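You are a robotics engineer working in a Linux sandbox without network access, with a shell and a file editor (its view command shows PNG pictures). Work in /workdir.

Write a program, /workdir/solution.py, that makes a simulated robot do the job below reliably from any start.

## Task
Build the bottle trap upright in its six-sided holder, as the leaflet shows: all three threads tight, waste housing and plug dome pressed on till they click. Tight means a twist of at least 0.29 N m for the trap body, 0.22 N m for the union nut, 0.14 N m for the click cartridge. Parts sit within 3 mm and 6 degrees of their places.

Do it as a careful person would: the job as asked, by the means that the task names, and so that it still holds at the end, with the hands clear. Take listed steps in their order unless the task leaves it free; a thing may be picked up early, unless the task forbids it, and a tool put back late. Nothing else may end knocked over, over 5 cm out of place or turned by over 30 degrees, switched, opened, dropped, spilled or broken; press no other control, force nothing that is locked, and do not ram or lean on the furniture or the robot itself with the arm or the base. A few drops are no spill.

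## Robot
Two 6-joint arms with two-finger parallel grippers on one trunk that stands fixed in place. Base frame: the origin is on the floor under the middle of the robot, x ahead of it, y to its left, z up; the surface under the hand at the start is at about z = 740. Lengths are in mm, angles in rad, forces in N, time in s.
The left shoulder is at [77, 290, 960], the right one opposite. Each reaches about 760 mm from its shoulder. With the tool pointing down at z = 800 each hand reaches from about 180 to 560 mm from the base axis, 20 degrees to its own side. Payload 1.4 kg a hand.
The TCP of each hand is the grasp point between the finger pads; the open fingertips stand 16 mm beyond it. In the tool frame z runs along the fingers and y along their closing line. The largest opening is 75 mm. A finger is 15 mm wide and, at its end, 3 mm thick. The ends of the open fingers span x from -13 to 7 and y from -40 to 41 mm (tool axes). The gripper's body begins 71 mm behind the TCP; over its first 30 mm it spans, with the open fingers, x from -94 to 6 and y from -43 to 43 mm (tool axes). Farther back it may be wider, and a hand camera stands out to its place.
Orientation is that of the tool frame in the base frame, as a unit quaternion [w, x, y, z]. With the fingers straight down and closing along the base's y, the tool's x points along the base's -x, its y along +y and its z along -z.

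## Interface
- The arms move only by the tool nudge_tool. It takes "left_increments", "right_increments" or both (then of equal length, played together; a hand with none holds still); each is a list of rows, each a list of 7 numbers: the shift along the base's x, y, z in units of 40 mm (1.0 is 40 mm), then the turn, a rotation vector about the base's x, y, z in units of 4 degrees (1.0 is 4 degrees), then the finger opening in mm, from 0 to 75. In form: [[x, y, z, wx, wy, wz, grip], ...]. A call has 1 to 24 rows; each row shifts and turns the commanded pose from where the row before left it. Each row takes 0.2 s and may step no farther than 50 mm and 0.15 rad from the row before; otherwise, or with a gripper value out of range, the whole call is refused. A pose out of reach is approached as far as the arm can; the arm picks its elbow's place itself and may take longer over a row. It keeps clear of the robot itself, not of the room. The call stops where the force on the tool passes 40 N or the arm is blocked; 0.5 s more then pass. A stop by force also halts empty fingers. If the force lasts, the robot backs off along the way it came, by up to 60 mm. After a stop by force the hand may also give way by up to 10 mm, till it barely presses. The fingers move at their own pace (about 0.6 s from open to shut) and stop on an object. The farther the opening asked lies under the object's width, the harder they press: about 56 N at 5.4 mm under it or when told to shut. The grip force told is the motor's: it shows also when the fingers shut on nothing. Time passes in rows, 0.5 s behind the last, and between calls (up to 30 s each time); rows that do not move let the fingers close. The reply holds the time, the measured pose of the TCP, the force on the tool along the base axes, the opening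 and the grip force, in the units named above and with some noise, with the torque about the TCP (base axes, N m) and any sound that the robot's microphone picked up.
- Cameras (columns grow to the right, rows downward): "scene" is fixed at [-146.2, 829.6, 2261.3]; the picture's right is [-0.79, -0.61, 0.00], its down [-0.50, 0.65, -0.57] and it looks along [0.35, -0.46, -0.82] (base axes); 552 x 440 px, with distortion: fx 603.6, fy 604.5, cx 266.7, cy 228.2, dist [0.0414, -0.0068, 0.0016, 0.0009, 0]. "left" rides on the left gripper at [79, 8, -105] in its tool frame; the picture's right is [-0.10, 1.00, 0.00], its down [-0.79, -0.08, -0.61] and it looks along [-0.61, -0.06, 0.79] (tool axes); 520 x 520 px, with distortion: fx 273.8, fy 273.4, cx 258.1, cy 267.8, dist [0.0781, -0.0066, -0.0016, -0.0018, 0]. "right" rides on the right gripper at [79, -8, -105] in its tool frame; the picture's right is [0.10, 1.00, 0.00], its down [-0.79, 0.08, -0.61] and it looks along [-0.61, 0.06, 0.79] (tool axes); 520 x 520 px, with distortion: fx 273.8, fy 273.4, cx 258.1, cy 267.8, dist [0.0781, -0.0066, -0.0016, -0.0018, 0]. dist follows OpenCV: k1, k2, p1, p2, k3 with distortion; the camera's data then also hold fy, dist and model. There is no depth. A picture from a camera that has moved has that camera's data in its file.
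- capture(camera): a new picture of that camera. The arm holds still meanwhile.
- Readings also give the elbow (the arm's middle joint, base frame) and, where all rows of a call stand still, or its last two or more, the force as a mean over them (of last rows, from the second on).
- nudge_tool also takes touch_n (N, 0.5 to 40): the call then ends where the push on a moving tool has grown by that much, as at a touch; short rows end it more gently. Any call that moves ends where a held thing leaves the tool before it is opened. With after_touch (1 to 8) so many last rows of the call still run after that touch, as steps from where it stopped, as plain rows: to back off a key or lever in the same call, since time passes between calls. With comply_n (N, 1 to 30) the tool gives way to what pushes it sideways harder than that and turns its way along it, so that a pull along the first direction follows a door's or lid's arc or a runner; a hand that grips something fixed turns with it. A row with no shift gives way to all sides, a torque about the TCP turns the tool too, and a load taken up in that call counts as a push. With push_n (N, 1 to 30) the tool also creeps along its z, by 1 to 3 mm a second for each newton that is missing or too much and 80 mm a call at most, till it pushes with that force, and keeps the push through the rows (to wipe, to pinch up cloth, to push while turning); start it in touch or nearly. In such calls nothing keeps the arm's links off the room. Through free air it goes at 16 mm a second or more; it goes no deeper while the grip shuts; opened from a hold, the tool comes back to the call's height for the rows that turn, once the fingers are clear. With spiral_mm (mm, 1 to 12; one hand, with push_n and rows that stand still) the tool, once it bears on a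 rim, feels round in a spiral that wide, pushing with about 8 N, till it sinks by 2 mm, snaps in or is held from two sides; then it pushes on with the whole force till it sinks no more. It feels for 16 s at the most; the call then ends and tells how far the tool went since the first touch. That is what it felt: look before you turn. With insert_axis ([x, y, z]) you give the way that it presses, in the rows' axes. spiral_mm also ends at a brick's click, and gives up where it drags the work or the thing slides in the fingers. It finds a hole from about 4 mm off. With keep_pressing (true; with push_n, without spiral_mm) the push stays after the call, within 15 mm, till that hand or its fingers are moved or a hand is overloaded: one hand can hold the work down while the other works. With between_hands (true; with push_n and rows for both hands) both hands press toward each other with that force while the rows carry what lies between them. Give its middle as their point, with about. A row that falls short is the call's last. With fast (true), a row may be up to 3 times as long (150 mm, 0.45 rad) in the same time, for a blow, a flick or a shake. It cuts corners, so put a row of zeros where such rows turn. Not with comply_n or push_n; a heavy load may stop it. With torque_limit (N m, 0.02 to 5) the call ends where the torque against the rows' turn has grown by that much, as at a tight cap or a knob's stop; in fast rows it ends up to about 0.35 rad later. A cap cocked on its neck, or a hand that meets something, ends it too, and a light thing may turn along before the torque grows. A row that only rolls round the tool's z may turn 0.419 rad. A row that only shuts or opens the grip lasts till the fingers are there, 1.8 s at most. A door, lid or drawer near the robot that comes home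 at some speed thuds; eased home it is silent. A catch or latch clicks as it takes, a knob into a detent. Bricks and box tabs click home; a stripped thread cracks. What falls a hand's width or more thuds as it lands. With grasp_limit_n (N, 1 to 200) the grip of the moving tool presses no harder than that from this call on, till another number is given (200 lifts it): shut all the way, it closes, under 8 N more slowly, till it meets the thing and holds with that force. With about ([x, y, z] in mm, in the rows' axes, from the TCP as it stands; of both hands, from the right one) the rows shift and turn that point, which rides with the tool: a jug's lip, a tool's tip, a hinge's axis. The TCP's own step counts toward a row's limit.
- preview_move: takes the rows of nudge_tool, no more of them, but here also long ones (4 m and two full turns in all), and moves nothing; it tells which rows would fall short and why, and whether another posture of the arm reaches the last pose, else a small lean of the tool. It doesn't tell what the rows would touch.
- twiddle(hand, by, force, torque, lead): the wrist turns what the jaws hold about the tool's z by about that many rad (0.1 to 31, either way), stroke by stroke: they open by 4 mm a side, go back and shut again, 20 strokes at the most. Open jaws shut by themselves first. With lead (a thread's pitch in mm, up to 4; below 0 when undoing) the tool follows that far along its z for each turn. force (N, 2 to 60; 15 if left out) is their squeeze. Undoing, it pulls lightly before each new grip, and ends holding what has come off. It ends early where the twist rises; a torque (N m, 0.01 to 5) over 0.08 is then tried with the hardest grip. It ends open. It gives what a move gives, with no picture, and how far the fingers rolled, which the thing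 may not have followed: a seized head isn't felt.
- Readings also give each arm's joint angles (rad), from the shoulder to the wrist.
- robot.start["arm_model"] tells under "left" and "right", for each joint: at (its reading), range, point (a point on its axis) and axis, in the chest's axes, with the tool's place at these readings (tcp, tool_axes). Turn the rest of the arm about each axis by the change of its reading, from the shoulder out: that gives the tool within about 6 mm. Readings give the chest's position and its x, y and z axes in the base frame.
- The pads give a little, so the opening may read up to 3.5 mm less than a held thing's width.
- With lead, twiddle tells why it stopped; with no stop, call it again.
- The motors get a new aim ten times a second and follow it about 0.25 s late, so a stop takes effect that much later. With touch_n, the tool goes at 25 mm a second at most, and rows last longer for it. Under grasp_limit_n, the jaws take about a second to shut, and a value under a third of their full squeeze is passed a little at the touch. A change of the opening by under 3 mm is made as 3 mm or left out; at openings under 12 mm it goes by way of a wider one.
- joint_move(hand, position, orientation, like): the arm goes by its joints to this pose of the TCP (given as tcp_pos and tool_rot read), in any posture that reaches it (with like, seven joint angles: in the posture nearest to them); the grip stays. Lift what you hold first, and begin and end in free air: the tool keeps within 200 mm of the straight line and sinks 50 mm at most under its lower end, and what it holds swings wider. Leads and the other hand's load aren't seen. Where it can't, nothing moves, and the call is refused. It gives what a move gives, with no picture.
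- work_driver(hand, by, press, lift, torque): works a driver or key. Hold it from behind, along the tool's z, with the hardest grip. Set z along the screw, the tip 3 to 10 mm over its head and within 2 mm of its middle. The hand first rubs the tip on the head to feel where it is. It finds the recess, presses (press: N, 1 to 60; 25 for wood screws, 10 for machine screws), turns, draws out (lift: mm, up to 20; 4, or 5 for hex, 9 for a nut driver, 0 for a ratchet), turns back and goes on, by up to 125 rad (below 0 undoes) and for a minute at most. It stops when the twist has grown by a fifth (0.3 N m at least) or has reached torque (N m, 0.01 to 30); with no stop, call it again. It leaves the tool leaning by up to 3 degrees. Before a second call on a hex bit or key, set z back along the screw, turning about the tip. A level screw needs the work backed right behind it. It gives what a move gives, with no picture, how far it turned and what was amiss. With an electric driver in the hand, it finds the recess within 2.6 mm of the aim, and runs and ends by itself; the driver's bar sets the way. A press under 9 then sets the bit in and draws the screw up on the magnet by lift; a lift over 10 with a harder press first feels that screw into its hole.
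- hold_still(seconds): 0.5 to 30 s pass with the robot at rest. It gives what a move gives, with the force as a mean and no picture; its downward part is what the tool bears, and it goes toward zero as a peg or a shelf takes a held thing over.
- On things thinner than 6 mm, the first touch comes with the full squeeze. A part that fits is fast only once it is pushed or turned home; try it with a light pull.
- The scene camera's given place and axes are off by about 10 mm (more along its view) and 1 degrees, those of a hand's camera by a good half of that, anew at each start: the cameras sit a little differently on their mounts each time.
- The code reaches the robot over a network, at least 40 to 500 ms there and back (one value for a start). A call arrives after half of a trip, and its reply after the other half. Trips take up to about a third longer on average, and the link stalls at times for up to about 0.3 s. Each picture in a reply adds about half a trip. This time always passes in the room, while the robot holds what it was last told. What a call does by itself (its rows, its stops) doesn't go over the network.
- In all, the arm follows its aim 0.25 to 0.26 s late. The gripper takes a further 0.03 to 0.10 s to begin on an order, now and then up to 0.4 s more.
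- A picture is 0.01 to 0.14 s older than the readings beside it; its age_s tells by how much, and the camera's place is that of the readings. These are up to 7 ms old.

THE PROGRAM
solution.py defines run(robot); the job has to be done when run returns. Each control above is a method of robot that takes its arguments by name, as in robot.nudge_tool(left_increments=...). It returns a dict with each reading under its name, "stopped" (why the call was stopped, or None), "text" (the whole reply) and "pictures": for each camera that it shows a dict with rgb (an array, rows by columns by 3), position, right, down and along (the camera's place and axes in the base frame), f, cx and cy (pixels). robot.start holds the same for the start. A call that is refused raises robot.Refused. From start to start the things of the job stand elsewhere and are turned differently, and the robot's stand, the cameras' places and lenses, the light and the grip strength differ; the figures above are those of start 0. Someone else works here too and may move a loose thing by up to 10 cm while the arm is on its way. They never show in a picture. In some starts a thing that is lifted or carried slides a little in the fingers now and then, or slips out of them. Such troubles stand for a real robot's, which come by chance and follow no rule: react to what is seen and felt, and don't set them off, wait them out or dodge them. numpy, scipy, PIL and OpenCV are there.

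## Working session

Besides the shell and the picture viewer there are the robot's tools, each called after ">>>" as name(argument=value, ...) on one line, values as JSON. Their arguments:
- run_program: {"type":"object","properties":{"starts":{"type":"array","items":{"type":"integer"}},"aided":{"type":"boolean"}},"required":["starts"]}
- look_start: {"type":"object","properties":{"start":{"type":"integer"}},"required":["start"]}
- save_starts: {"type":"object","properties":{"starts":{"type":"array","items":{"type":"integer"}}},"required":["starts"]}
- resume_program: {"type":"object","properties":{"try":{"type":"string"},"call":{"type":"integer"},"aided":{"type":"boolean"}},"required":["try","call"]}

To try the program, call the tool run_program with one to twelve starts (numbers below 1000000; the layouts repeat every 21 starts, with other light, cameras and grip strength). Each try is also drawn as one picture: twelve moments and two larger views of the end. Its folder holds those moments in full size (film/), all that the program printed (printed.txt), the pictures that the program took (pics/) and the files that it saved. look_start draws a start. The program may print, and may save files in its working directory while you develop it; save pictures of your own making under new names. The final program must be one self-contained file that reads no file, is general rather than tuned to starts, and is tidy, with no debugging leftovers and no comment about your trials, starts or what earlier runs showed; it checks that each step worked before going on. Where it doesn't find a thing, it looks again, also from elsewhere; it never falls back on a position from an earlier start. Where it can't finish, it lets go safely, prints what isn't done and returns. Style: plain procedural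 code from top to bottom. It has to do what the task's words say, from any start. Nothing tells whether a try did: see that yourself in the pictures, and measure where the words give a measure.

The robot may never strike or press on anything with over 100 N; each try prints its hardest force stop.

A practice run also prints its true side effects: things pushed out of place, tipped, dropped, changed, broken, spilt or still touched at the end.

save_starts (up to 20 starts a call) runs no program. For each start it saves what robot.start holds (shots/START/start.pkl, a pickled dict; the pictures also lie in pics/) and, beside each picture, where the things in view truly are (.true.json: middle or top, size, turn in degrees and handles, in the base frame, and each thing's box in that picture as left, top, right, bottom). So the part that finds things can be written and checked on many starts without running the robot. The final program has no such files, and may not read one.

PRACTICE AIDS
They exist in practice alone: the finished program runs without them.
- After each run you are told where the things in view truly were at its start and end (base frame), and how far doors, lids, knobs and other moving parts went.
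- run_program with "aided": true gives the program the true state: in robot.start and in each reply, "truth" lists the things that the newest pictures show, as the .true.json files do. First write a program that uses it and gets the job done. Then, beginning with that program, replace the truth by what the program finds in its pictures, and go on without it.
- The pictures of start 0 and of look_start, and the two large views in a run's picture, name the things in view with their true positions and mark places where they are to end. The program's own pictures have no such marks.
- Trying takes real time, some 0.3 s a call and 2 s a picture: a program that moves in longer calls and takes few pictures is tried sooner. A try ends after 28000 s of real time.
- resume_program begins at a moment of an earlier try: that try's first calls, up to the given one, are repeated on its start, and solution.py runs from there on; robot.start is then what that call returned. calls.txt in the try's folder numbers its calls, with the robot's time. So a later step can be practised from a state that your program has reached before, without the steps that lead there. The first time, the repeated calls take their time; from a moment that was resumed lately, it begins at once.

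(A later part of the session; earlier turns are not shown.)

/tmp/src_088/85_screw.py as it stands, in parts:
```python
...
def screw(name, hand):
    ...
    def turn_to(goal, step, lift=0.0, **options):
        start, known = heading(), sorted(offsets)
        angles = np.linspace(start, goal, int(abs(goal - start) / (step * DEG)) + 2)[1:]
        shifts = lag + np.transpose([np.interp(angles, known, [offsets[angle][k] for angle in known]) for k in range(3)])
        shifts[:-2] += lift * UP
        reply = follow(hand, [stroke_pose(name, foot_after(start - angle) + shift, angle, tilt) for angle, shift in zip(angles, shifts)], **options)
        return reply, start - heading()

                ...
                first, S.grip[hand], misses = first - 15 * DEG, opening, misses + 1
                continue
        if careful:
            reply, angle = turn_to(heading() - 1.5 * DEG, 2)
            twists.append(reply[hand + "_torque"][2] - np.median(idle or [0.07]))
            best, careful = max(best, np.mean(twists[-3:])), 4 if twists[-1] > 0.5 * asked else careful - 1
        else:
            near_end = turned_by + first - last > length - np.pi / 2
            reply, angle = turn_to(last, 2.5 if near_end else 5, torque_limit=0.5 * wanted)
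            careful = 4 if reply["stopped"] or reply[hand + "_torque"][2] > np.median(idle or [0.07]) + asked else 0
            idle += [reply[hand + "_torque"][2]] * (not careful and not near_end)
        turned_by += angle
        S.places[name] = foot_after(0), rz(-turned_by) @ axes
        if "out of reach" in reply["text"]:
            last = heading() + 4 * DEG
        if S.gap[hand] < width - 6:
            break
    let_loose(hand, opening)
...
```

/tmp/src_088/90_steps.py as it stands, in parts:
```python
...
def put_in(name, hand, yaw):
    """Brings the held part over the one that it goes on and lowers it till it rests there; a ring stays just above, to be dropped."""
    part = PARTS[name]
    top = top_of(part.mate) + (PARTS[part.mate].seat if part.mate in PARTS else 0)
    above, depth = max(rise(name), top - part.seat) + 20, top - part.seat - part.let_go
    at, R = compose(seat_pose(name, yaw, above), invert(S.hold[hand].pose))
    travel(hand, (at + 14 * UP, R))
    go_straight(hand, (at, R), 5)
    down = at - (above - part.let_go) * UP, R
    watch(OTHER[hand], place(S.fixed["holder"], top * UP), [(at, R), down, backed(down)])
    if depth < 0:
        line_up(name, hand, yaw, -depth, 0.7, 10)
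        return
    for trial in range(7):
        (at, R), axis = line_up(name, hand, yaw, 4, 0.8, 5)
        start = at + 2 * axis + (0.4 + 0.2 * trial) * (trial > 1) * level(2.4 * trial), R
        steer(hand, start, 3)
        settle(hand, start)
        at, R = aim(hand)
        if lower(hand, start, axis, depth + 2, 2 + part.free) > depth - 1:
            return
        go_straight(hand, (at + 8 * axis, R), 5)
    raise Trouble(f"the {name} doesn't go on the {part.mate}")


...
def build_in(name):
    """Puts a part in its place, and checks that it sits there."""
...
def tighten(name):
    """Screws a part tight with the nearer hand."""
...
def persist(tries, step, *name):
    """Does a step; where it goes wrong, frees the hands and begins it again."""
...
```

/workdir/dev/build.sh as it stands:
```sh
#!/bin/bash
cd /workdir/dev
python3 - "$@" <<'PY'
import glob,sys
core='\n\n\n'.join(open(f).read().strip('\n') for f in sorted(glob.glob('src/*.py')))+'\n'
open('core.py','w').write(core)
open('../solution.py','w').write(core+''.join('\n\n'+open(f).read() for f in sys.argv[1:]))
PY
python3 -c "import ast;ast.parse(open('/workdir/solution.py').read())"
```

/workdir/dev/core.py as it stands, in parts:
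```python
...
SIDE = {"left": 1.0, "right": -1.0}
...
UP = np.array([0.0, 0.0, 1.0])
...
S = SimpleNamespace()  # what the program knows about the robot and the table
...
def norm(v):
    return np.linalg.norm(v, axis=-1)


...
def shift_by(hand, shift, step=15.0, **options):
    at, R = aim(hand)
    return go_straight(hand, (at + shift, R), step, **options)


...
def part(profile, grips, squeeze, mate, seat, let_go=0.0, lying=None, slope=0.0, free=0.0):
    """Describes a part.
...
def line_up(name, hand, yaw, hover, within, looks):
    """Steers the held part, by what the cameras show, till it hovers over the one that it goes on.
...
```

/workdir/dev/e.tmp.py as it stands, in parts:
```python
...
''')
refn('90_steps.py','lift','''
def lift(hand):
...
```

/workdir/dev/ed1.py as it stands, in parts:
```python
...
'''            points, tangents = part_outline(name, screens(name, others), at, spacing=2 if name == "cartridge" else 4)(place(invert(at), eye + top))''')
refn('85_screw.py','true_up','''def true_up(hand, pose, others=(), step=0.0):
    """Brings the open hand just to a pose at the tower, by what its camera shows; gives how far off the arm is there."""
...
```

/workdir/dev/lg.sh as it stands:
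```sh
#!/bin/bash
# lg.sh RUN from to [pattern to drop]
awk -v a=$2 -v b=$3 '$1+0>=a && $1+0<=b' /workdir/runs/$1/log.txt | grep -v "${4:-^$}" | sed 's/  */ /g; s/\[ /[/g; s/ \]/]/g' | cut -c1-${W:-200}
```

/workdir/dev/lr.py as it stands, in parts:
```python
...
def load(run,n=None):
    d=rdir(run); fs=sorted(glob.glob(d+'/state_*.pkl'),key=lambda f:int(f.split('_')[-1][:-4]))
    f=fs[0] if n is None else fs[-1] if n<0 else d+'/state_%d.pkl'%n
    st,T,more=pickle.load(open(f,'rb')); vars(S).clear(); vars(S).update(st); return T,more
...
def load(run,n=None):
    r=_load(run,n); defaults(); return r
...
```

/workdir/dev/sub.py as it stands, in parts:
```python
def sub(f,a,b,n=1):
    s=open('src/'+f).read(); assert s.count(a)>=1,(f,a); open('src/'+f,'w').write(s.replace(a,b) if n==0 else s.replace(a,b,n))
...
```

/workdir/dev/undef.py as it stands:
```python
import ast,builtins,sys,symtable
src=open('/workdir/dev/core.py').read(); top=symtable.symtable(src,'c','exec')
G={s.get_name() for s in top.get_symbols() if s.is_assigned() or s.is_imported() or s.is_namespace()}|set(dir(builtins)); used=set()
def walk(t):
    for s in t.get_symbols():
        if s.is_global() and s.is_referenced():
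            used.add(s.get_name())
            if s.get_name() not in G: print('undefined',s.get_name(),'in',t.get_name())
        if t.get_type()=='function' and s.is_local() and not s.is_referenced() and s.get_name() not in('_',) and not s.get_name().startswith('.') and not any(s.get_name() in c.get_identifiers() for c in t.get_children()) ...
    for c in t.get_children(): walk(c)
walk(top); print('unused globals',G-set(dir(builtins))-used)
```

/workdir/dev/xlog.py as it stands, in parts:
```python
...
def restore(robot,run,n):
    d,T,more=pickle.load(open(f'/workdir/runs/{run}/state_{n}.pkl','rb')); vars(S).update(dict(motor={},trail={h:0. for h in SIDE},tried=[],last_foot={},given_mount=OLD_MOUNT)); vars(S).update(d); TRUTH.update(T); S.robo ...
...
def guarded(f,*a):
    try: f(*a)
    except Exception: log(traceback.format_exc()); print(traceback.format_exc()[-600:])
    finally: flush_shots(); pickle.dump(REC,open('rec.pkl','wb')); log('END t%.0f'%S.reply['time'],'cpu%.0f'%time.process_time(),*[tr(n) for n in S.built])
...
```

View /workdir/dev/a.png

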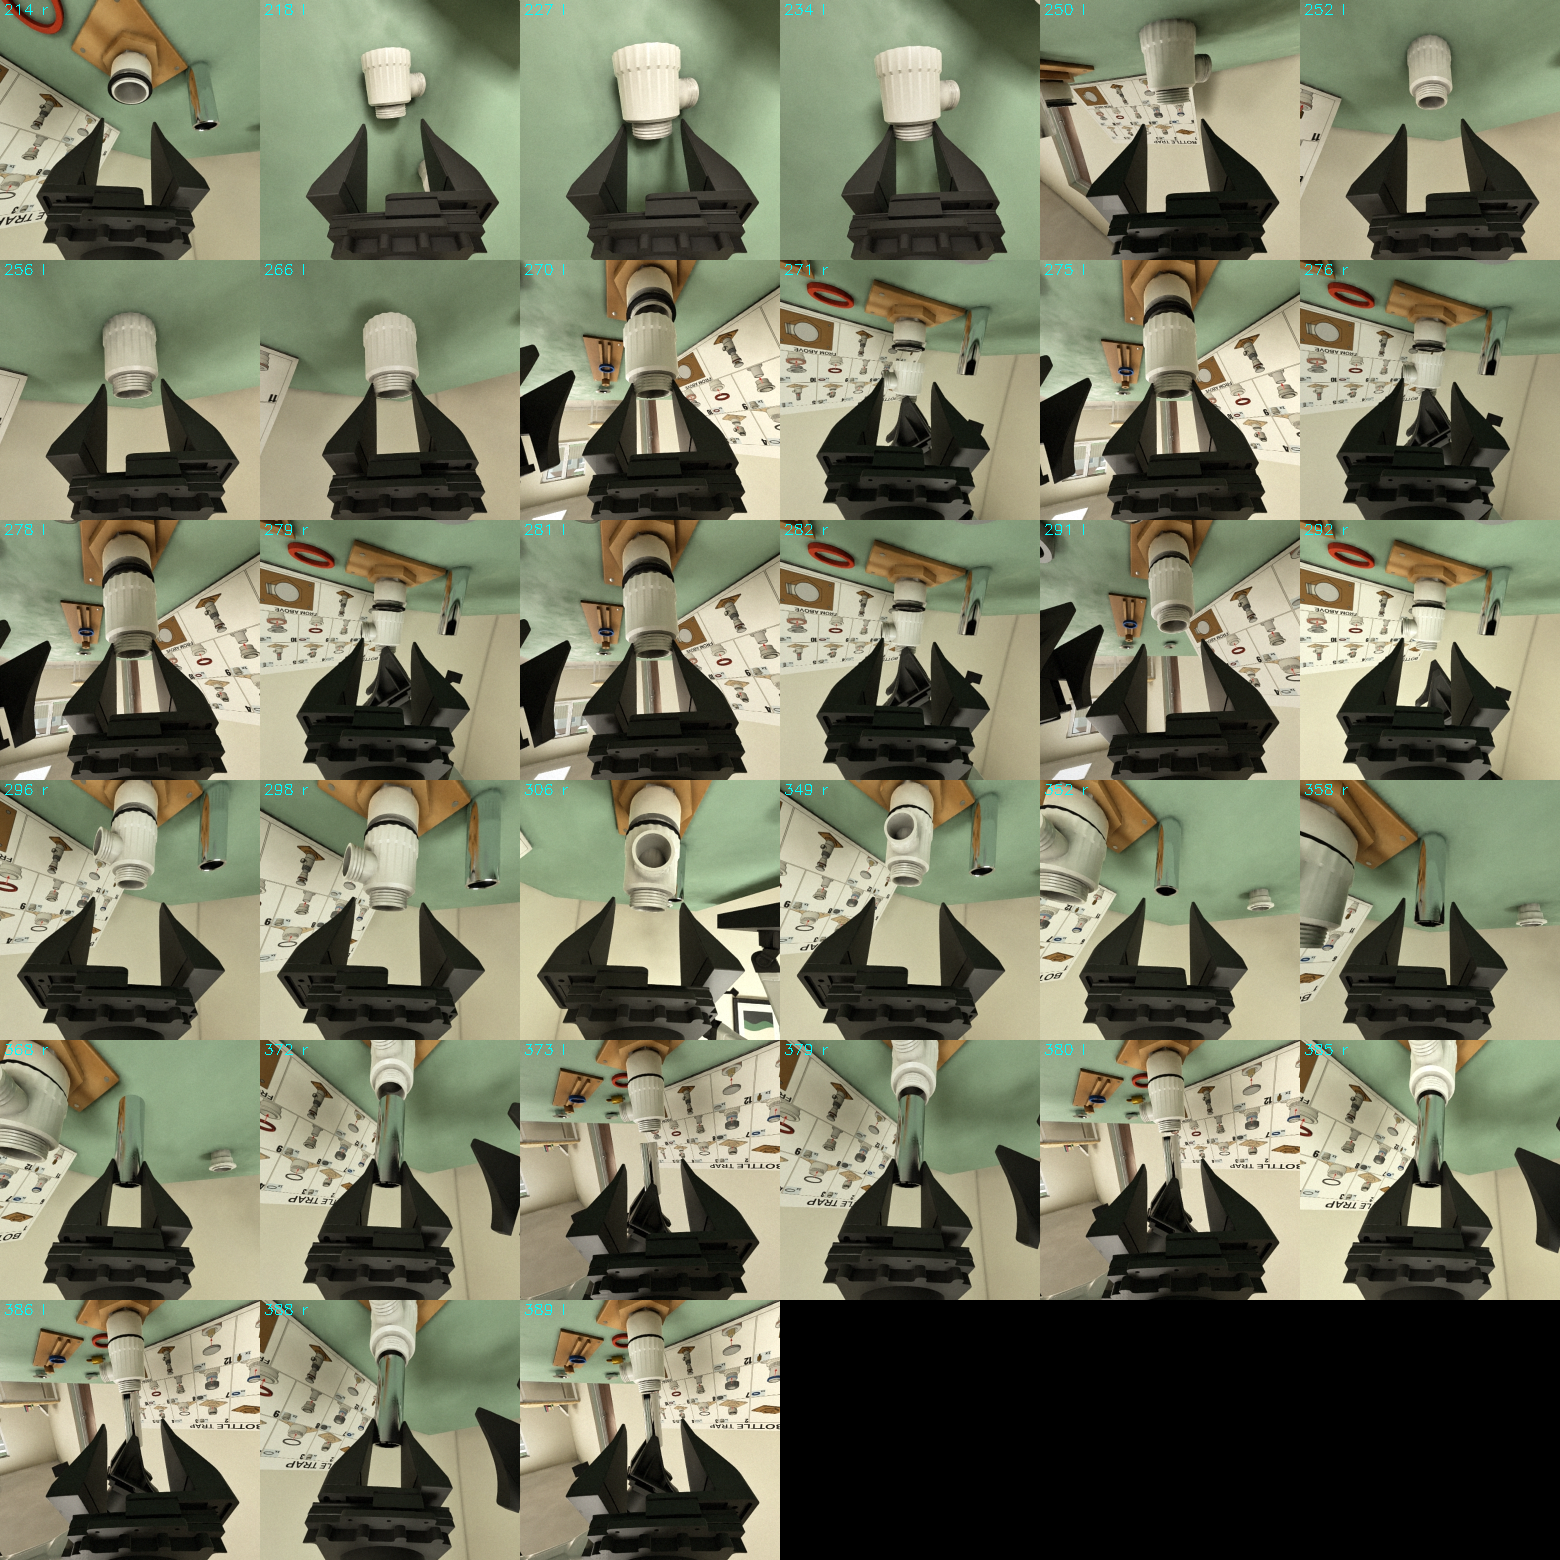

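```bash
cd /workdir/dev; cat > t74.py <<'E'
import glob,re
for d in sorted(glob.glob('/workdir/runs/0[6-8]*_start*')):
    run=d.split('/')[-1]
    if run[:3] not in('068','071','075','077','085'): continue
    try: R=[l for l in open(d+'/log.txt') if len(l.split())>2]
    except: continue
    i=[i for i,l in enumerate(R) if l.split()[1:4]==['=====','tighten','body']]
    if not i: continue
    i=i[0]
    b=[l for l in R[:i] if 'seated body' in l][-1:]; a=[l for l in R[i:] if 'seated body' in l][:1]
    g=lambda l:(re.search(r'T\[.*',l[0]).group(0)[7:] if l and 'T[' in l[0] else '')
    print(run,R[i].split()[0],g(b),'->',g(a))
E
python3 t74.py | cut -c1-150; k=$(grep "===== tighten body" ../runs/075_start122/log.txt | head -1 | awk '{print $1}'); W=190 ./lg.sh 075_start122 $((k-12)) $((k+60))
```

```text
068_start100 270  -> 
068_start101 234  -> 
068_start102 233  -> 
068_start103 235  -> 
068_start104 306  -> 
068_start105 233  -> 
068_start106 239  -> 
068_start107 232  -> 
068_start96 328  -> 
068_start97 272  -> 
068_start98 260  -> 
071_start109 304  -> 
071_start110 279  -> 
071_start111 313  -> 
071_start112 332  -> 
071_start113 289  -> 
071_start114 317  -> 
071_start115 269  -> 
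071_start116 283  -> 
071_start118 364  -> 
071_start119 306  -> 
071_start96 377  -> 
075_start117 346  -> 
075_start120 283  -> 
075_start121 385  -> 
075_start122 246  -> 
075_start123 277  -> 
075_start124 269  -> 
075_start126 331  -> 
075_start127 245  -> 
075_start128 247  -> 
075_start129 335  -> 
075_start130 271  -> 
077_start131 282  -> 
077_start132 460  -> 
077_start133 479  -> 
077_start135 392  -> 
077_start136 251  -> 
077_start137 256  -> 
077_start138 458  -> 
077_start139 423  -> 
077_start140 317  -> 
077_start141 269  -> 
077_start142 464  -> 
085_start143 242  -> 
085_start144 328  -> 
085_start145 320  -> 
085_start146 337  -> 
085_start148 260  -> 
085_start149 253  -> 
085_start150 392  -> 
085_start151 251  -> 
085_start152 260  -> 
085_start153 338  -> 
085_start154 306  -> 
 235 reg l [-1.3 -1.7 -2.1] 0.48/134
 235 reg r [-0.8 0. 0.1] 0.61/278
 235 see cup 0.78(0.74)/189 moved [0.1 0.1 0.1] at [0.3 0.6 65.1] lean [0.5 0.8] T[cup [521.0, 0.0] yaw -150.0 tilt 0 z [748.0, 806.0]]
 235 see body 0.66(0.52)/350 moved [-0. -0.1 -0.2] at [0.4 -0.2 69.6] lean [0. 0.1] T[body [521.0, -10.0] yaw -85.0 tilt 1 z [811.0, 884.0]]
 241 lowered 6.8 of 6.0 at [517.9 5.1 874.7] lag [1.9 0.4 -2.1] F [4.4, -0.9, 5.3] T [0.21, 0.25, 0.0] gap 39.2
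 244 ===== check_seat body left t387 cpu101
 246 reg l [-1.4 -2. -2.4] 0.53/123
 246 reg r [0.1 0.2 -0.3] 0.65/235
 246 see body 0.76(0.67)/379 moved [0.4 0.8 -1.4] at [0.4 0.8 96.6] lean [0.4 0.6] T[body [521.0, -9.0] yaw -86.0 tilt 0 z [802.0, 874.0]]
 246 SEAT body 0.76 [0.4 0.8 4.6] [0.4 0.6]
 246 ===== tighten body t387 cpu102
 247 strokes [45. 93. -27.]
 250 reg r [-1.2 -2. 1.6] 0.67/312
 252 reg r [-1.8 -0.4 1.8] 0.60/340
 256 reg r [-2. -0.6 2.3] 0.55/326
 261 send24 at [515.5 0.6 875.2] lag [-0.8 1.6 -0.6] F [-3.8, -5.3, -0.2] T [-0.03, -0.03, 0.08] gap 39.8
 265 send24 at [515.2 0.8 874.2] lag [0. 1.4 -0.2] F [5.6, 6.3, 2.7] T [-0.06, 0.23, 0.06] gap 39.8
 269 send24 at [515.9 -0.2 873.1] lag [-0.5 1.5 0.3] F [-7.0, -7.2, -0.1] T [0.02, -0.06, 0.11] gap 39.8
 273 send24 at [514.6 1.5 870.1] lag [0.8 0.4 2.4] F [-6.2, -6.9, 0.2] T [0.01, -0.06, 0.09] gap 39.8
 277 send24 at [516.1 0.5 871.1] lag [-0. 1.2 0.5] F [-4.5, -6.1, -0.4] T [-0.01, 0.0, 0.07] gap 39.8
 282 send48 at [513.9 1.8 868.6] lag [1.3 0.1 1.5] F [0.4, 0.0, -0.4] T [0.04, 0.05, 0.05] gap 39.8
 286 send48 at [519.2 -7.8 870.1] lag [0. 0. 0.] F [-3.2, -2.0, -0.5] T [0.04, -0.07, 0.02] gap 39.6
 287 send1 at [519.1 -7.6 869.9] lag [-0.3 -0.8 -0.6] F [0.3, 0.0, 0.2] T [0.0, -0.02, 0.04] gap 39.6
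 288 send1 at [518.6 -6.6 870.2] lag [0. -1.7 -0.9] F [6.8, 1.2, -0.3] T [-0.02, 0.12, 0.3] gap 39.6
 289 send1 at [518.6 -6.3 869.9] lag [-0.2 -2. -0.6] F [6.1, 1.2, 1.0] T [-0.11, 0.16, 0.27] gap 39.2
 290 send1 at [518.6 -5.6 869.8] lag [-0.4 -2.6 -0.4] F [4.4, 1.2, 1.4] T [-0.01, 0.03, 0.17] gap 39.2
 291 send1 at [518.7 -5.8 869.5] lag [-0.6 -2.2 -0.2] F [4.0, 1.1, 2.0] T [-0.08, -0.04, 0.17] gap 39.0
 292 send1 at [518. -5.3 869.8] lag [-0.1 -2.7 -0.5] F [2.6, 0.2, 0.4] T [0.09, 0.06, 0.42] gap 38.8
 293 send1 at [517.8 -5.7 869.7] lag [-0.1 -2.2 -0.4] F [-1.3, -1.0, 0.1] T [-0.07, 0.05, 0.46] gap 38.8
 294 send1 at [517.6 -5.4 869.8] lag [-0. -2.5 -0.5] F [4.6, -0.2, 0.0] T [-0.03, 0.18, 0.55] gap 38.8
 295 send1 at [517.4 -5.4 869.5] lag [0. -2.3 -0.1] F [-2.3, -2.8, 0.7] T [0.26, 0.05, 0.71] gap 38.8
 296 send1 at [516.9 -4.7 870.] lag [0.5 -0.7 -0.5] F [4.9, 1.6, 0.7] T [0.02, 0.16, 0.12] gap 38.8
 298 screwed body 755
 298 ===== check_seat body right t516 cpu103
 299 reg r [-0.7 0.4 1.1] 0.72/74
 299 see body 0.59(0.59)/306 moved [0.8 0.9 -0.3] at [0.8 0.9 91.7] lean [0.5 -0.2] T[body [518.0, -8.0] yaw -104.0 tilt 0 z [796.0, 868.0]]
 299 SEAT body 0.59 [0.8 0.9 -0.3] [0.5 -0.2]
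 299 ===== build_in tube t516 cpu104
 299 direct tube 204 0.94
 299 take tube right 0 [45. 37. 0.] q2 1.37
 302 resting tube 14 0.54/138 [2.7 -0.4 -1.6] [0.2 0.1 0.] T[tube [466.0, 90.0] yaw -87.0 tilt 0 z [740.0, 840.0]]
```

```bash
cd /workdir/dev; sed -i "s/'seated body' in l/'see body' in l and 'T[body' in l/g" t74.py; sed -i "s/print(run,R\[i\].split()\[0\],g(b),'->',g(a))/print(run,int(run.split('start')[1])%21,R[i].split()[0],[l.split('strokes')[1].strip() for l in R[i:i+3] if 'strokes' in l],g(b).split('yaw')[-1],'->',g(a).split('yaw')[-1][:7])/" t74.py; python3 t74.py | sort -k2n | cut -c1-120; grep -n "def restore" -A14 xlog.py
```

```text
068_start105 0 233 ['[ 45.  27. -93.]']  41.0 tilt 0 z [802.0, 874.0]] ->  37.0 t
075_start126 0 331 ['[ 45.  93. -27.]']  -84.0 tilt 0 z [802.0, 874.0]] ->  -89.0 
068_start106 1 239 ['[ 45.  27. -93.]']  42.0 tilt 0 z [802.0, 874.0]] ->  36.0 t
075_start127 1 245 ['[ 45.  27. -93.]']  -85.0 tilt 0 z [802.0, 874.0]] ->  -89.0 
085_start148 1 260 ['[ 45.  93. -27.]']  -84.0 tilt 0 z [802.0, 874.0]] ->  -89.0 
068_start107 2 232 ['[ 22.  36. -84.]']  49.0 tilt 0 z [802.0, 874.0]] ->  44.0 t
075_start128 2 247 ['[ 22.  36. -84.]']  -86.0 tilt 0 z [802.0, 874.0]] ->  -91.0 
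085_start149 2 253 ['[ 22.  36. -84.]']  -86.0 tilt 0 z [802.0, 874.0]] ->  -90.0 
075_start129 3 335 ['[ 22.  69. -51.]']  -128.0 tilt 0 z [802.0, 874.0]] ->  -133.0
085_start150 3 392 ['[ 22.  69. -51.]']  -129.0 tilt 0 z [802.0, 874.0]] ->  -133.0
071_start109 4 304 ['[ 22.  37. -83.]']  -82.0 tilt 0 z [802.0, 874.0]] ->  -87.0 
075_start130 4 271 ['[ 22.  36. -84.]']  -88.0 tilt 0 z [802.0, 874.0]] ->  -93.0 
085_start151 4 251 ['[ 22.  36. -84.]']  -84.0 tilt 0 z [802.0, 874.0]] ->  -89.0 
071_start110 5 279 ['[ 22.  60. -60.]']  -84.0 tilt 0 z [802.0, 874.0]] ->  -89.0 
077_start131 5 282 ['[ 22.  60. -60.]']  -83.0 tilt 0 z [802.0, 874.0]] ->  -92.0 
085_start152 5 260 ['[ 22.  60. -60.]']  -84.0 tilt 0 z [802.0, 874.0]] ->  -90.0 
071_start111 6 313 ['[ 30.  88. -32.]']  -84.0 tilt 0 z [802.0, 874.0]] ->  -89.0 
077_start132 6 460 ['[ 30.  88. -32.]']  -83.0 tilt 0 z [802.0, 874.0]] ->  -89.0 
085_start153 6 338 ['[ 37.  88. -32.]']  -84.0 tilt 0 z [802.0, 874.0]] ->  -92.0 
071_start112 7 332 ['[ 37.  31. -89.]']  -84.0 tilt 0 z [802.0, 874.0]] ->  -89.0 
077_start133 7 479 ['[ 37.  31. -89.]']  -84.0 tilt 0 z [802.0, 874.0]] ->  -92.0 
085_start154 7 306 ['[ 37.  31. -89.]']  -101.0 tilt 0 z [802.0, 874.0]] ->  -109.0
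071_start113 8 289 ['[ 22.  83. -37.]']  -83.0 tilt 0 z [802.0, 874.0]] ->  -89.0 
071_start114 9 317 ['[ 22.  36. -84.]']  -84.0 tilt 0 z [802.0, 874.0]] ->  -92.0 
077_start135 9 392 ['[ 22.  36. -84.]']  -84.0 tilt 0 z [802.0, 874.0]] ->  -94.0 
071_start115 10 269 ['[ 22.  36. -84.]']  -82.0 tilt 0 z [802.0, 874.0]] ->  -91.0 
077_start136 10 251 ['[ 22.  36. -84.]']  -84.0 tilt 0 z [802.0, 874.0]] ->  -89.0 
071_start116 11 283 ['[ 22.  36. -84.]']  -87.0 tilt 0 z [802.0, 874.0]] ->  -91.0 
077_start137 11 256 ['[ 22.  36. -84.]']  -83.0 tilt 0 z [802.0, 874.0]] ->  -88.0 
068_start96 12 328 ['[ 45.  93. -27.]']  39.0 tilt 2 z [802.0, 877.0]] -> 
071_start96 12 377 ['[ 45.  93. -27.]']  -84.0 tilt 0 z [802.0, 874.0]] ->  -89.0 
075_start117 12 346 ['[ 45.  27. -93.]']  -84.0 tilt 0 z [802.0, 874.0]] ->  -89.0 
077_start138 12 458 ['[ 45.  93. -27.]']  -84.0 tilt 0 z [802.0, 874.0]] ->  -89.0 
068_start97 13 272 ['[ 37.  77. -43.]']  89.0 tilt 0 z [802.0, 874.0]] ->  84.0 t
071_start118 13 364 ['[ 37.  77. -43.]']  -84.0 tilt 0 z [802.0, 874.0]] ->  -92.0 
077_start139 13 423 ['[ 37.  77. -43.]']  -84.0 tilt 0 z [802.0, 874.0]] ->  -91.0 
068_start98 14 260 ['[ 22.  37. -83.]']  83.0 tilt 0 z [802.0, 874.0]] ->  78.0 t
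071_start119 14 306 ['[ 22.  37. -83.]']  -84.0 tilt 0 z [802.0, 874.0]] -> 
077_start140 14 317 ['[ 22.  37. -83.]']  -84.0 tilt 0 z [802.0, 874.0]] ->  -89.0 
075_start120 15 283 ['[ 22.  36. -84.]']  -85.0 tilt 0 z [802.0, 874.0]] ->  -89.0 
077_start141 15 269 ['[ 22.  36. -84.]']  -86.0 tilt 0 z [802.0, 874.0]] ->  -90.0 
068_start100 16 270 ['[ 22.  72. -48.]']  85.0 tilt 0 z [802.0, 874.0]] ->  75.0 t
075_start121 16 385 ['[ 22.  72. -48.]']  -129.0 tilt 0 z [802.0, 874.0]] ->  -138.0
077_start142 16 464 ['[ 22.  69. -51.]']  -130.0 tilt 0 z [802.0, 874.0]] ->  -135.0
068_start101 17 234 ['[ 45.  93. -27.]']  42.0 tilt 0 z [802.0, 874.0]] ->  31.0 t
075_start122 17 246 ['[ 45.  93. -27.]']  -86.0 tilt 0 z [802.0, 874.0]] ->  -104.0
085_start143 17 242 ['[ 45.  93. -27.]']  -84.0 tilt 0 z [802.0, 874.0]] ->  -91.0 
068_start102 18 233 ['[ 22.  84. -36.]']  34.0 tilt 0 z [802.0, 874.0]] ->  30.0 t
075_start123 18 277 ['[ 22.  83. -37.]']  -83.0 tilt 0 z [802.0, 874.0]] ->  -93.0 
085_start144 18 328 ['[ 22.  84. -36.]']  -84.0 tilt 0 z [802.0, 874.0]] ->  -90.0 
068_start103 19 235 ['[ 22.  36. -84.]']  110.0 tilt 0 z [802.0, 874.0]] ->  105.0 
075_start124 19 269 ['[ 22.  36. -84.]']  -84.0 tilt 0 z [802.0, 874.0]] ->  -89.0 
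085_start145 19 320 ['[ 22.  36. -84.]']  -84.0 tilt 0 z [802.0, 874.0]] ->  -89.0 
068_start104 20 306 ['[ 22.  72. -48.]']  26.0 tilt 0 z [802.0, 874.0]] ->  17.0 t
085_start146 20 337 ['[ 22.  69. -51.]']  -129.0 tilt 0 z [802.0, 874.0]] ->  -134.0
24:def restore(robot,run,n):
25-    d,T,more=pickle.load(open(f'/workdir/runs/{run}/state_{n}.pkl','rb')); vars(S).update(dict(motor={},trail={h:0. for h in SIDE},tried=[],last_foot={},given_mount=OLD_MOUNT)); vars(S).update(d); TRUTH.update(T); S.robot=Spy(robot,n); return more
26-def report(tag,hand):
27-    r=S.reply; log('%-8s'%tag,'at',here(hand)[0].round(1),'lag',(aim(hand)[0]-here(hand)[0]).round(1),'F',r[hand+'_contact_force'],'T',r[hand+'_torque'],'gap',r[hand+'_finger_gap'])
28-def flush_shots():
29-    for v,k in OPEN:
30-        M=[m for m in v.marks if len(m[1])]
31-        if len(M)>3: M=[max(M,key=lambda m:m[0])]
32-        if not M: continue
33-        P=np.vstack([m[1] for m in M]); c=(P.min(0)+P.max(0))/2
34-        try:
35-            im=crop_draw(v,c,max(norm(P-c).max()*1.1,35),[m[1] for m in M],size=400)
36-            cv2.putText(im,'%d %s '%(k,v.hand[0])+' '.join('%.2f'%m[0] for m in M),(3,14),0,.5,(255,255,0),1); cv2.imwrite('s%04d.jpg'%k,im[...,::-1])
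37-        except Exception: pass
38-    del OPEN[:-1]
```

```bash
cd /workdir/dev; python3 - <<'E'
exec(open('sub.py').read())
sub('85_screw.py','''            reply, angle = turn_to(last, 2.5 if near_end else 5, torque_limit=0.5 * wanted)
''','''            lift = -2.0 * (name == "body" and not turned_by)  # pressed down, the thread takes at once
            if lift:
                shift_by(hand, lift * UP)
            reply, angle = turn_to(last, 2.5 if near_end else 5, lift, torque_limit=0.5 * wanted)
''')
sub('90_steps.py','''    for trial in range(7):
        (at, R), axis = line_up(name, hand, yaw, 4, 0.8, 5)
''','''    enough = depth - (7 if name == "nut" else 1)  # the nut slides the rest by itself; drawn back from its thread, it may lift the trap
    for trial in range(7):
        (at, R), axis = line_up(name, hand, yaw, 4, 0.8, 5)
''')
sub('90_steps.py','''2 + part.free) > depth - 1:''','''2 + part.free) > enough:''')
E
cat > r3.py <<'E'
CASES=[('075_start122',246),('085_start150',617),('085_start153',559),('075_start126',590),('075_start130',457),('077_start136',557),('077_start137',452),('071_start111',494),('068_start101',234),('075_start123',277)]
def main(robot):
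    def miss(c):
        r=pickle.load(open('/workdir/runs/%s/state_%d.pkl'%c,'rb'))[0]['reply']
        return sum(norm(np.subtract(r[h+'_tcp_pos'],robot.start[h+'_tcp_pos'])) for h in SIDE)
    more=restore(robot,*min(CASES,key=miss))
    if not S.hold:
        tighten('body'); return
    hand=list(S.hold)[0]; name=S.hold[hand].name
    global fetch, make_way
    old=fetch,make_way
    def once(name):
        global fetch, make_way
        fetch,make_way=old
        return hand,more['yaw'] if isinstance(more,dict) else more[-1]
    fetch,make_way=once,lambda:None
    try: build_in(name)
    except Trouble as t:
        print(t); S.command=dict(S.read); persist(3,build_in,name)
    persist(2,tighten,name)
def run(robot): guarded(main,robot)
E
./build.sh xlog.py r3.py; python3 -c "
import pickle
exec(open('lr.py').read())
print(load('085_start150',617)[1])"; grep -n "^def wrap_\|checkpoint" xlog.py | head
```

```text
{'stage': 'put_in', 'args': ('nut', 'right', np.float64(0.6867552357388162))}
22:def checkpoint(**more):
39:def wrap_fn(name,before=None,after=None,indent=True):
68:        checkpoint(stage=tag,args=a); log('=====',tag,*[x for x in a if isinstance(x,str)],'t%.0f'%S.reply['time'],'cpu%.0f'%time.process_time())
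```

```bash
cd /workdir/dev; sed -i "s/return hand,more\['yaw'\].*/return hand,more['args'][2]/" r3.py; ./build.sh xlog.py r3.py
```

```text
(no output)
```

>>> resume_program(try="075_start122", call=246, aided=true)

```text
start 122: the program ran to its end; ended at 526 s after 62 calls; force stops 0; side effects: none; picture: runs/090_start122/film.png
truly, at the start (base frame, mm): trap cup middle [582.0, 221.0, 769.0], turned -102.0 degrees; cup seal middle [465.0, -167.0, 756.0], turned -90.0 degrees; dip tube middle [466.0, 90.0, 790.0], turned -87.0 degrees; cone washer middle [468.0, -236.0, 758.0], turned -89.0 degrees; basin gasket middle [549.0, -117.0, 744.0], turned 114.0 degrees; waste strainer middle [454.0, -453.0, 751.0], turned 61.0 degrees; trap body middle [322.0, 278.0, 766.0], turned 124.0 degrees; union nut middle [347.0, -34.0, 752.0], turned -46.0 degrees; waste housing middle [407.0, 401.0, 764.0], turned -82.0 degrees; click cartridge middle [573.0, -223.0, 751.0], turned -142.0 degrees; plug dome middle [648.0, -441.0, 751.0], turned 19.0 degrees
truly, at the end (base frame, mm): trap cup middle [520.0, 0.0, 777.0], turned -153.0 degrees; cup seal middle [520.0, -1.0, 794.0], turned -152.0 degrees; dip tube middle [466.0, 90.0, 790.0], turned -87.0 degrees; cone washer middle [468.0, -236.0, 758.0], turned -89.0 degrees; basin gasket middle [549.0, -117.0, 744.0], turned 114.0 degrees; trap body middle [518.0, -8.0, 832.0], turned -105.0 degrees; union nut middle [347.0, -34.0, 752.0], turned -46.0 degrees; waste housing middle [407.0, 401.0, 764.0], turned -82.0 degrees; click cartridge middle [573.0, -223.0, 751.0], turned -142.0 degrees; leaflet middle [783.0, -62.0, 873.0], turned -107.0 degrees
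```

>>> resume_program(try="085_start150", call=617, aided=true)

```text
start 150: the program ran to its end; ended at 937 s after 104 calls; force stops 0; side effects: none; picture: runs/091_start150/film.png
truly, at the start (base frame, mm): trap cup middle [386.0, -95.0, 769.0], turned 112.0 degrees; cup seal middle [356.0, -299.0, 756.0], turned -138.0 degrees; dip tube middle [588.0, -27.0, 790.0], turned 158.0 degrees; cone washer middle [304.0, -353.0, 758.0], turned -135.0 degrees; basin gasket middle [626.0, -97.0, 744.0], turned -161.0 degrees; waste strainer middle [438.0, -432.0, 751.0], turned 71.0 degrees; trap body middle [686.0, -160.0, 766.0], turned -142.0 degrees; union nut middle [402.0, -204.0, 752.0], turned -18.0 degrees; waste housing middle [711.0, -22.0, 764.0], turned 124.0 degrees; click cartridge middle [501.0, -279.0, 759.0], turned -12.0 degrees; plug dome middle [382.0, -580.0, 751.0], turned 155.0 degrees
truly, at the end (base frame, mm): trap cup middle [509.0, -226.0, 777.0], turned 102.0 degrees; cup seal middle [509.0, -225.0, 794.0], turned -159.0 degrees; dip tube middle [509.0, -226.0, 874.0], turned 132.0 degrees; basin gasket middle [626.0, -97.0, 744.0], turned -161.0 degrees; waste strainer middle [438.0, -432.0, 751.0], turned 71.0 degrees; trap body middle [503.0, -232.0, 832.0], turned -137.0 degrees; union nut middle [509.0, -226.0, 868.0], turned -28.0 degrees; waste housing middle [711.0, -22.0, 764.0], turned 124.0 degrees; click cartridge middle [270.0, -163.0, 751.0], turned -170.0 degrees; plug dome middle [382.0, -580.0, 751.0], turned 155.0 degrees; leaflet middle [751.0, -383.0, 873.0], turned -126.0 degrees
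```

>>> resume_program(try="075_start130", call=457, aided=true)

```text
start 130: the program ran to its end; ended at 784 s after 120 calls; force stops 0; side effects: none; picture: runs/092_start130/film.png
truly, at the start (base frame, mm): trap cup middle [582.0, 220.0, 769.0], turned -92.0 degrees; cup seal middle [465.0, -67.0, 756.0], turned -90.0 degrees; dip tube middle [535.0, 350.0, 790.0], turned 80.0 degrees; cone washer middle [461.0, -156.0, 758.0], turned -90.0 degrees; basin gasket middle [565.0, -330.0, 744.0], turned -114.0 degrees; waste strainer middle [386.0, 62.0, 751.0], turned -11.0 degrees; trap body middle [376.0, 333.0, 766.0], turned -132.0 degrees; union nut middle [645.0, 116.0, 752.0], turned 27.0 degrees; waste housing middle [482.0, 446.0, 764.0], turned -172.0 degrees; click cartridge middle [638.0, -213.0, 751.0], turned 82.0 degrees; plug dome middle [599.0, -86.0, 751.0], turned -59.0 degrees
truly, at the end (base frame, mm): trap cup middle [520.0, 100.0, 777.0], turned -93.0 degrees; cup seal middle [519.0, 99.0, 794.0], turned -36.0 degrees; dip tube middle [520.0, 100.0, 874.0], turned 53.0 degrees; basin gasket middle [565.0, -330.0, 744.0], turned -114.0 degrees; waste strainer middle [386.0, 62.0, 751.0], turned -11.0 degrees; trap body middle [519.0, 91.0, 832.0], turned -95.0 degrees; union nut middle [520.0, 100.0, 868.0], turned 13.0 degrees; click cartridge middle [638.0, -213.0, 751.0], turned 82.0 degrees; plug dome middle [599.0, -86.0, 751.0], turned -59.0 degrees; leaflet middle [814.0, 61.0, 873.0], turned -91.0 degrees
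```

```bash
ls -d /workdir/runs/09*
```

```text
/workdir/runs/090_start122
/workdir/runs/091_start150
/workdir/runs/092_start130
```

```bash
cd /workdir/dev; W=170 ./lg.sh 090_start122 246 320 "reg\|send1 "; for r in 091_start150 092_start130; do grep "lowered\|SEAT\|screwed\|=====" ../runs/$r/log.txt | cut -c1-170; done
```

```text
 246 ===== tighten body t387 cpu1
 247 strokes [45. 93. -27.]
 261 send24 at [516.1 -0.1 875.7] lag [-1.1 2.7 -1.4] F [-4.3, -4.8, -1.5] T [0.0, -0.03, 0.05] gap 39.8
 267 send25 at [514.6 0.3 873.6] lag [0.9 2.5 -0.] F [-6.2, -6.4, -0.6] T [-0.04, 0.0, 0.12] gap 40.0
 271 send24 at [516.1 0.3 873.] lag [-0.2 1.8 -0.3] F [-5.1, -5.6, 0.3] T [-0.02, -0.02, 0.08] gap 39.8
 275 send24 at [515. 0.7 871.4] lag [0.4 1.3 0.1] F [-5.5, -6.1, 0.3] T [0.01, -0.05, 0.1] gap 39.8
 281 send25 at [514.8 1.6 868.9] lag [0.7 -0.4 2.] F [-5.0, -6.3, -0.1] T [0.03, 0.0, 0.06] gap 40.0
 286 send48 at [514.6 2.5 868.4] lag [1.6 -1.2 1.8] F [4.1, 3.5, 0.2] T [0.07, 0.09, 0.14] gap 39.8
 293 send48 at [519.1 -6.9 869.5] lag [0. 0. 0.] F [-4.8, -1.4, -0.6] T [0.04, -0.05, -0.03] gap 39.6
 307 screwed body 756
 307 ===== check_seat body right t525 cpu3
 308 see body 0.59(0.59)/304 moved [0.8 0.9 -0.6] at [0.8 0.9 91.4] lean [0.4 -0.2] T[body [518.0, -8.0] yaw -105.0 tilt 0 z [796.0, 868.0]]
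 308 SEAT body 0.59 [0.8 0.9 -0.6] [0.4 -0.2]
 308 END t525 cpu3 T[cup [520.0, 0.0] yaw -153.0 tilt 0 z [748.0, 806.0]] T[seal [520.0, -1.0] yaw -152.0 tilt 0 z [792.0, 796.0]] T[body [518.0, -8.0] yaw -105.0 tilt 0 
 617  ===== build_in nut t781 cpu1
 617   ===== put_in nut right t781 cpu1
 651    lowered 63.6 of 64.0 at [ 503.3 -226.8  882.5] lag [ 0.3 -0.5 -3.5] F [-2.3, -0.3, 7.0] T [-0.03, 0.1, -0.01] gap 51.2
 654   ===== check_seat nut right t817 cpu4
 656    SEAT nut 0.69 [0.1 0.1 5.8] [ 0.8 -0.4]
 656  ===== tighten nut t817 cpu4
 720   screwed nut 732
 720   ===== check_seat nut right t936 cpu6
 721    SEAT nut 0.75 [-0.2 -0.6  0.2] [0.5 0.6]
 457  ===== build_in nut t615 cpu1
 457   ===== put_in nut left t615 cpu1
 502    lowered 64.2 of 64.0 at [514.5 102.3 879.4] lag [-0.   2.4  1.3] F [-1.7, 1.2, 7.8] T [0.17, 0.21, -0.02] gap 50.1
 505   ===== check_seat nut left t658 cpu4
 507    SEAT nut 0.64 [0.2 0.3 5.7] [ 0.9 -0.1]
 507  ===== tighten nut t658 cpu5
 576   screwed nut 736
 576   ===== check_seat nut left t784 cpu7
 577    SEAT nut 0.61 [ 0.4  0.1 -0.8] [1.  0.5]
```

```bash
cd /workdir/dev; cp /tmp/src_088/85_screw.py src/85_screw.py; ./build.sh; export OMP_NUM_THREADS=1; python3 undef.py | grep -v "unused local"; diff final_089.py ../solution.py; cp ../solution.py final_093.py
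```

```text
unused globals {'run'}
2180a2181
>     enough = depth - (7 if name == "nut" else 1)  # the nut slides the rest by itself; drawn back from its thread, it may lift the trap
2187c2188
<         if lower(hand, start, axis, depth + 2, 2 + part.free) > depth - 1:
---
>         if lower(hand, start, axis, depth + 2, 2 + part.free) > enough:
```

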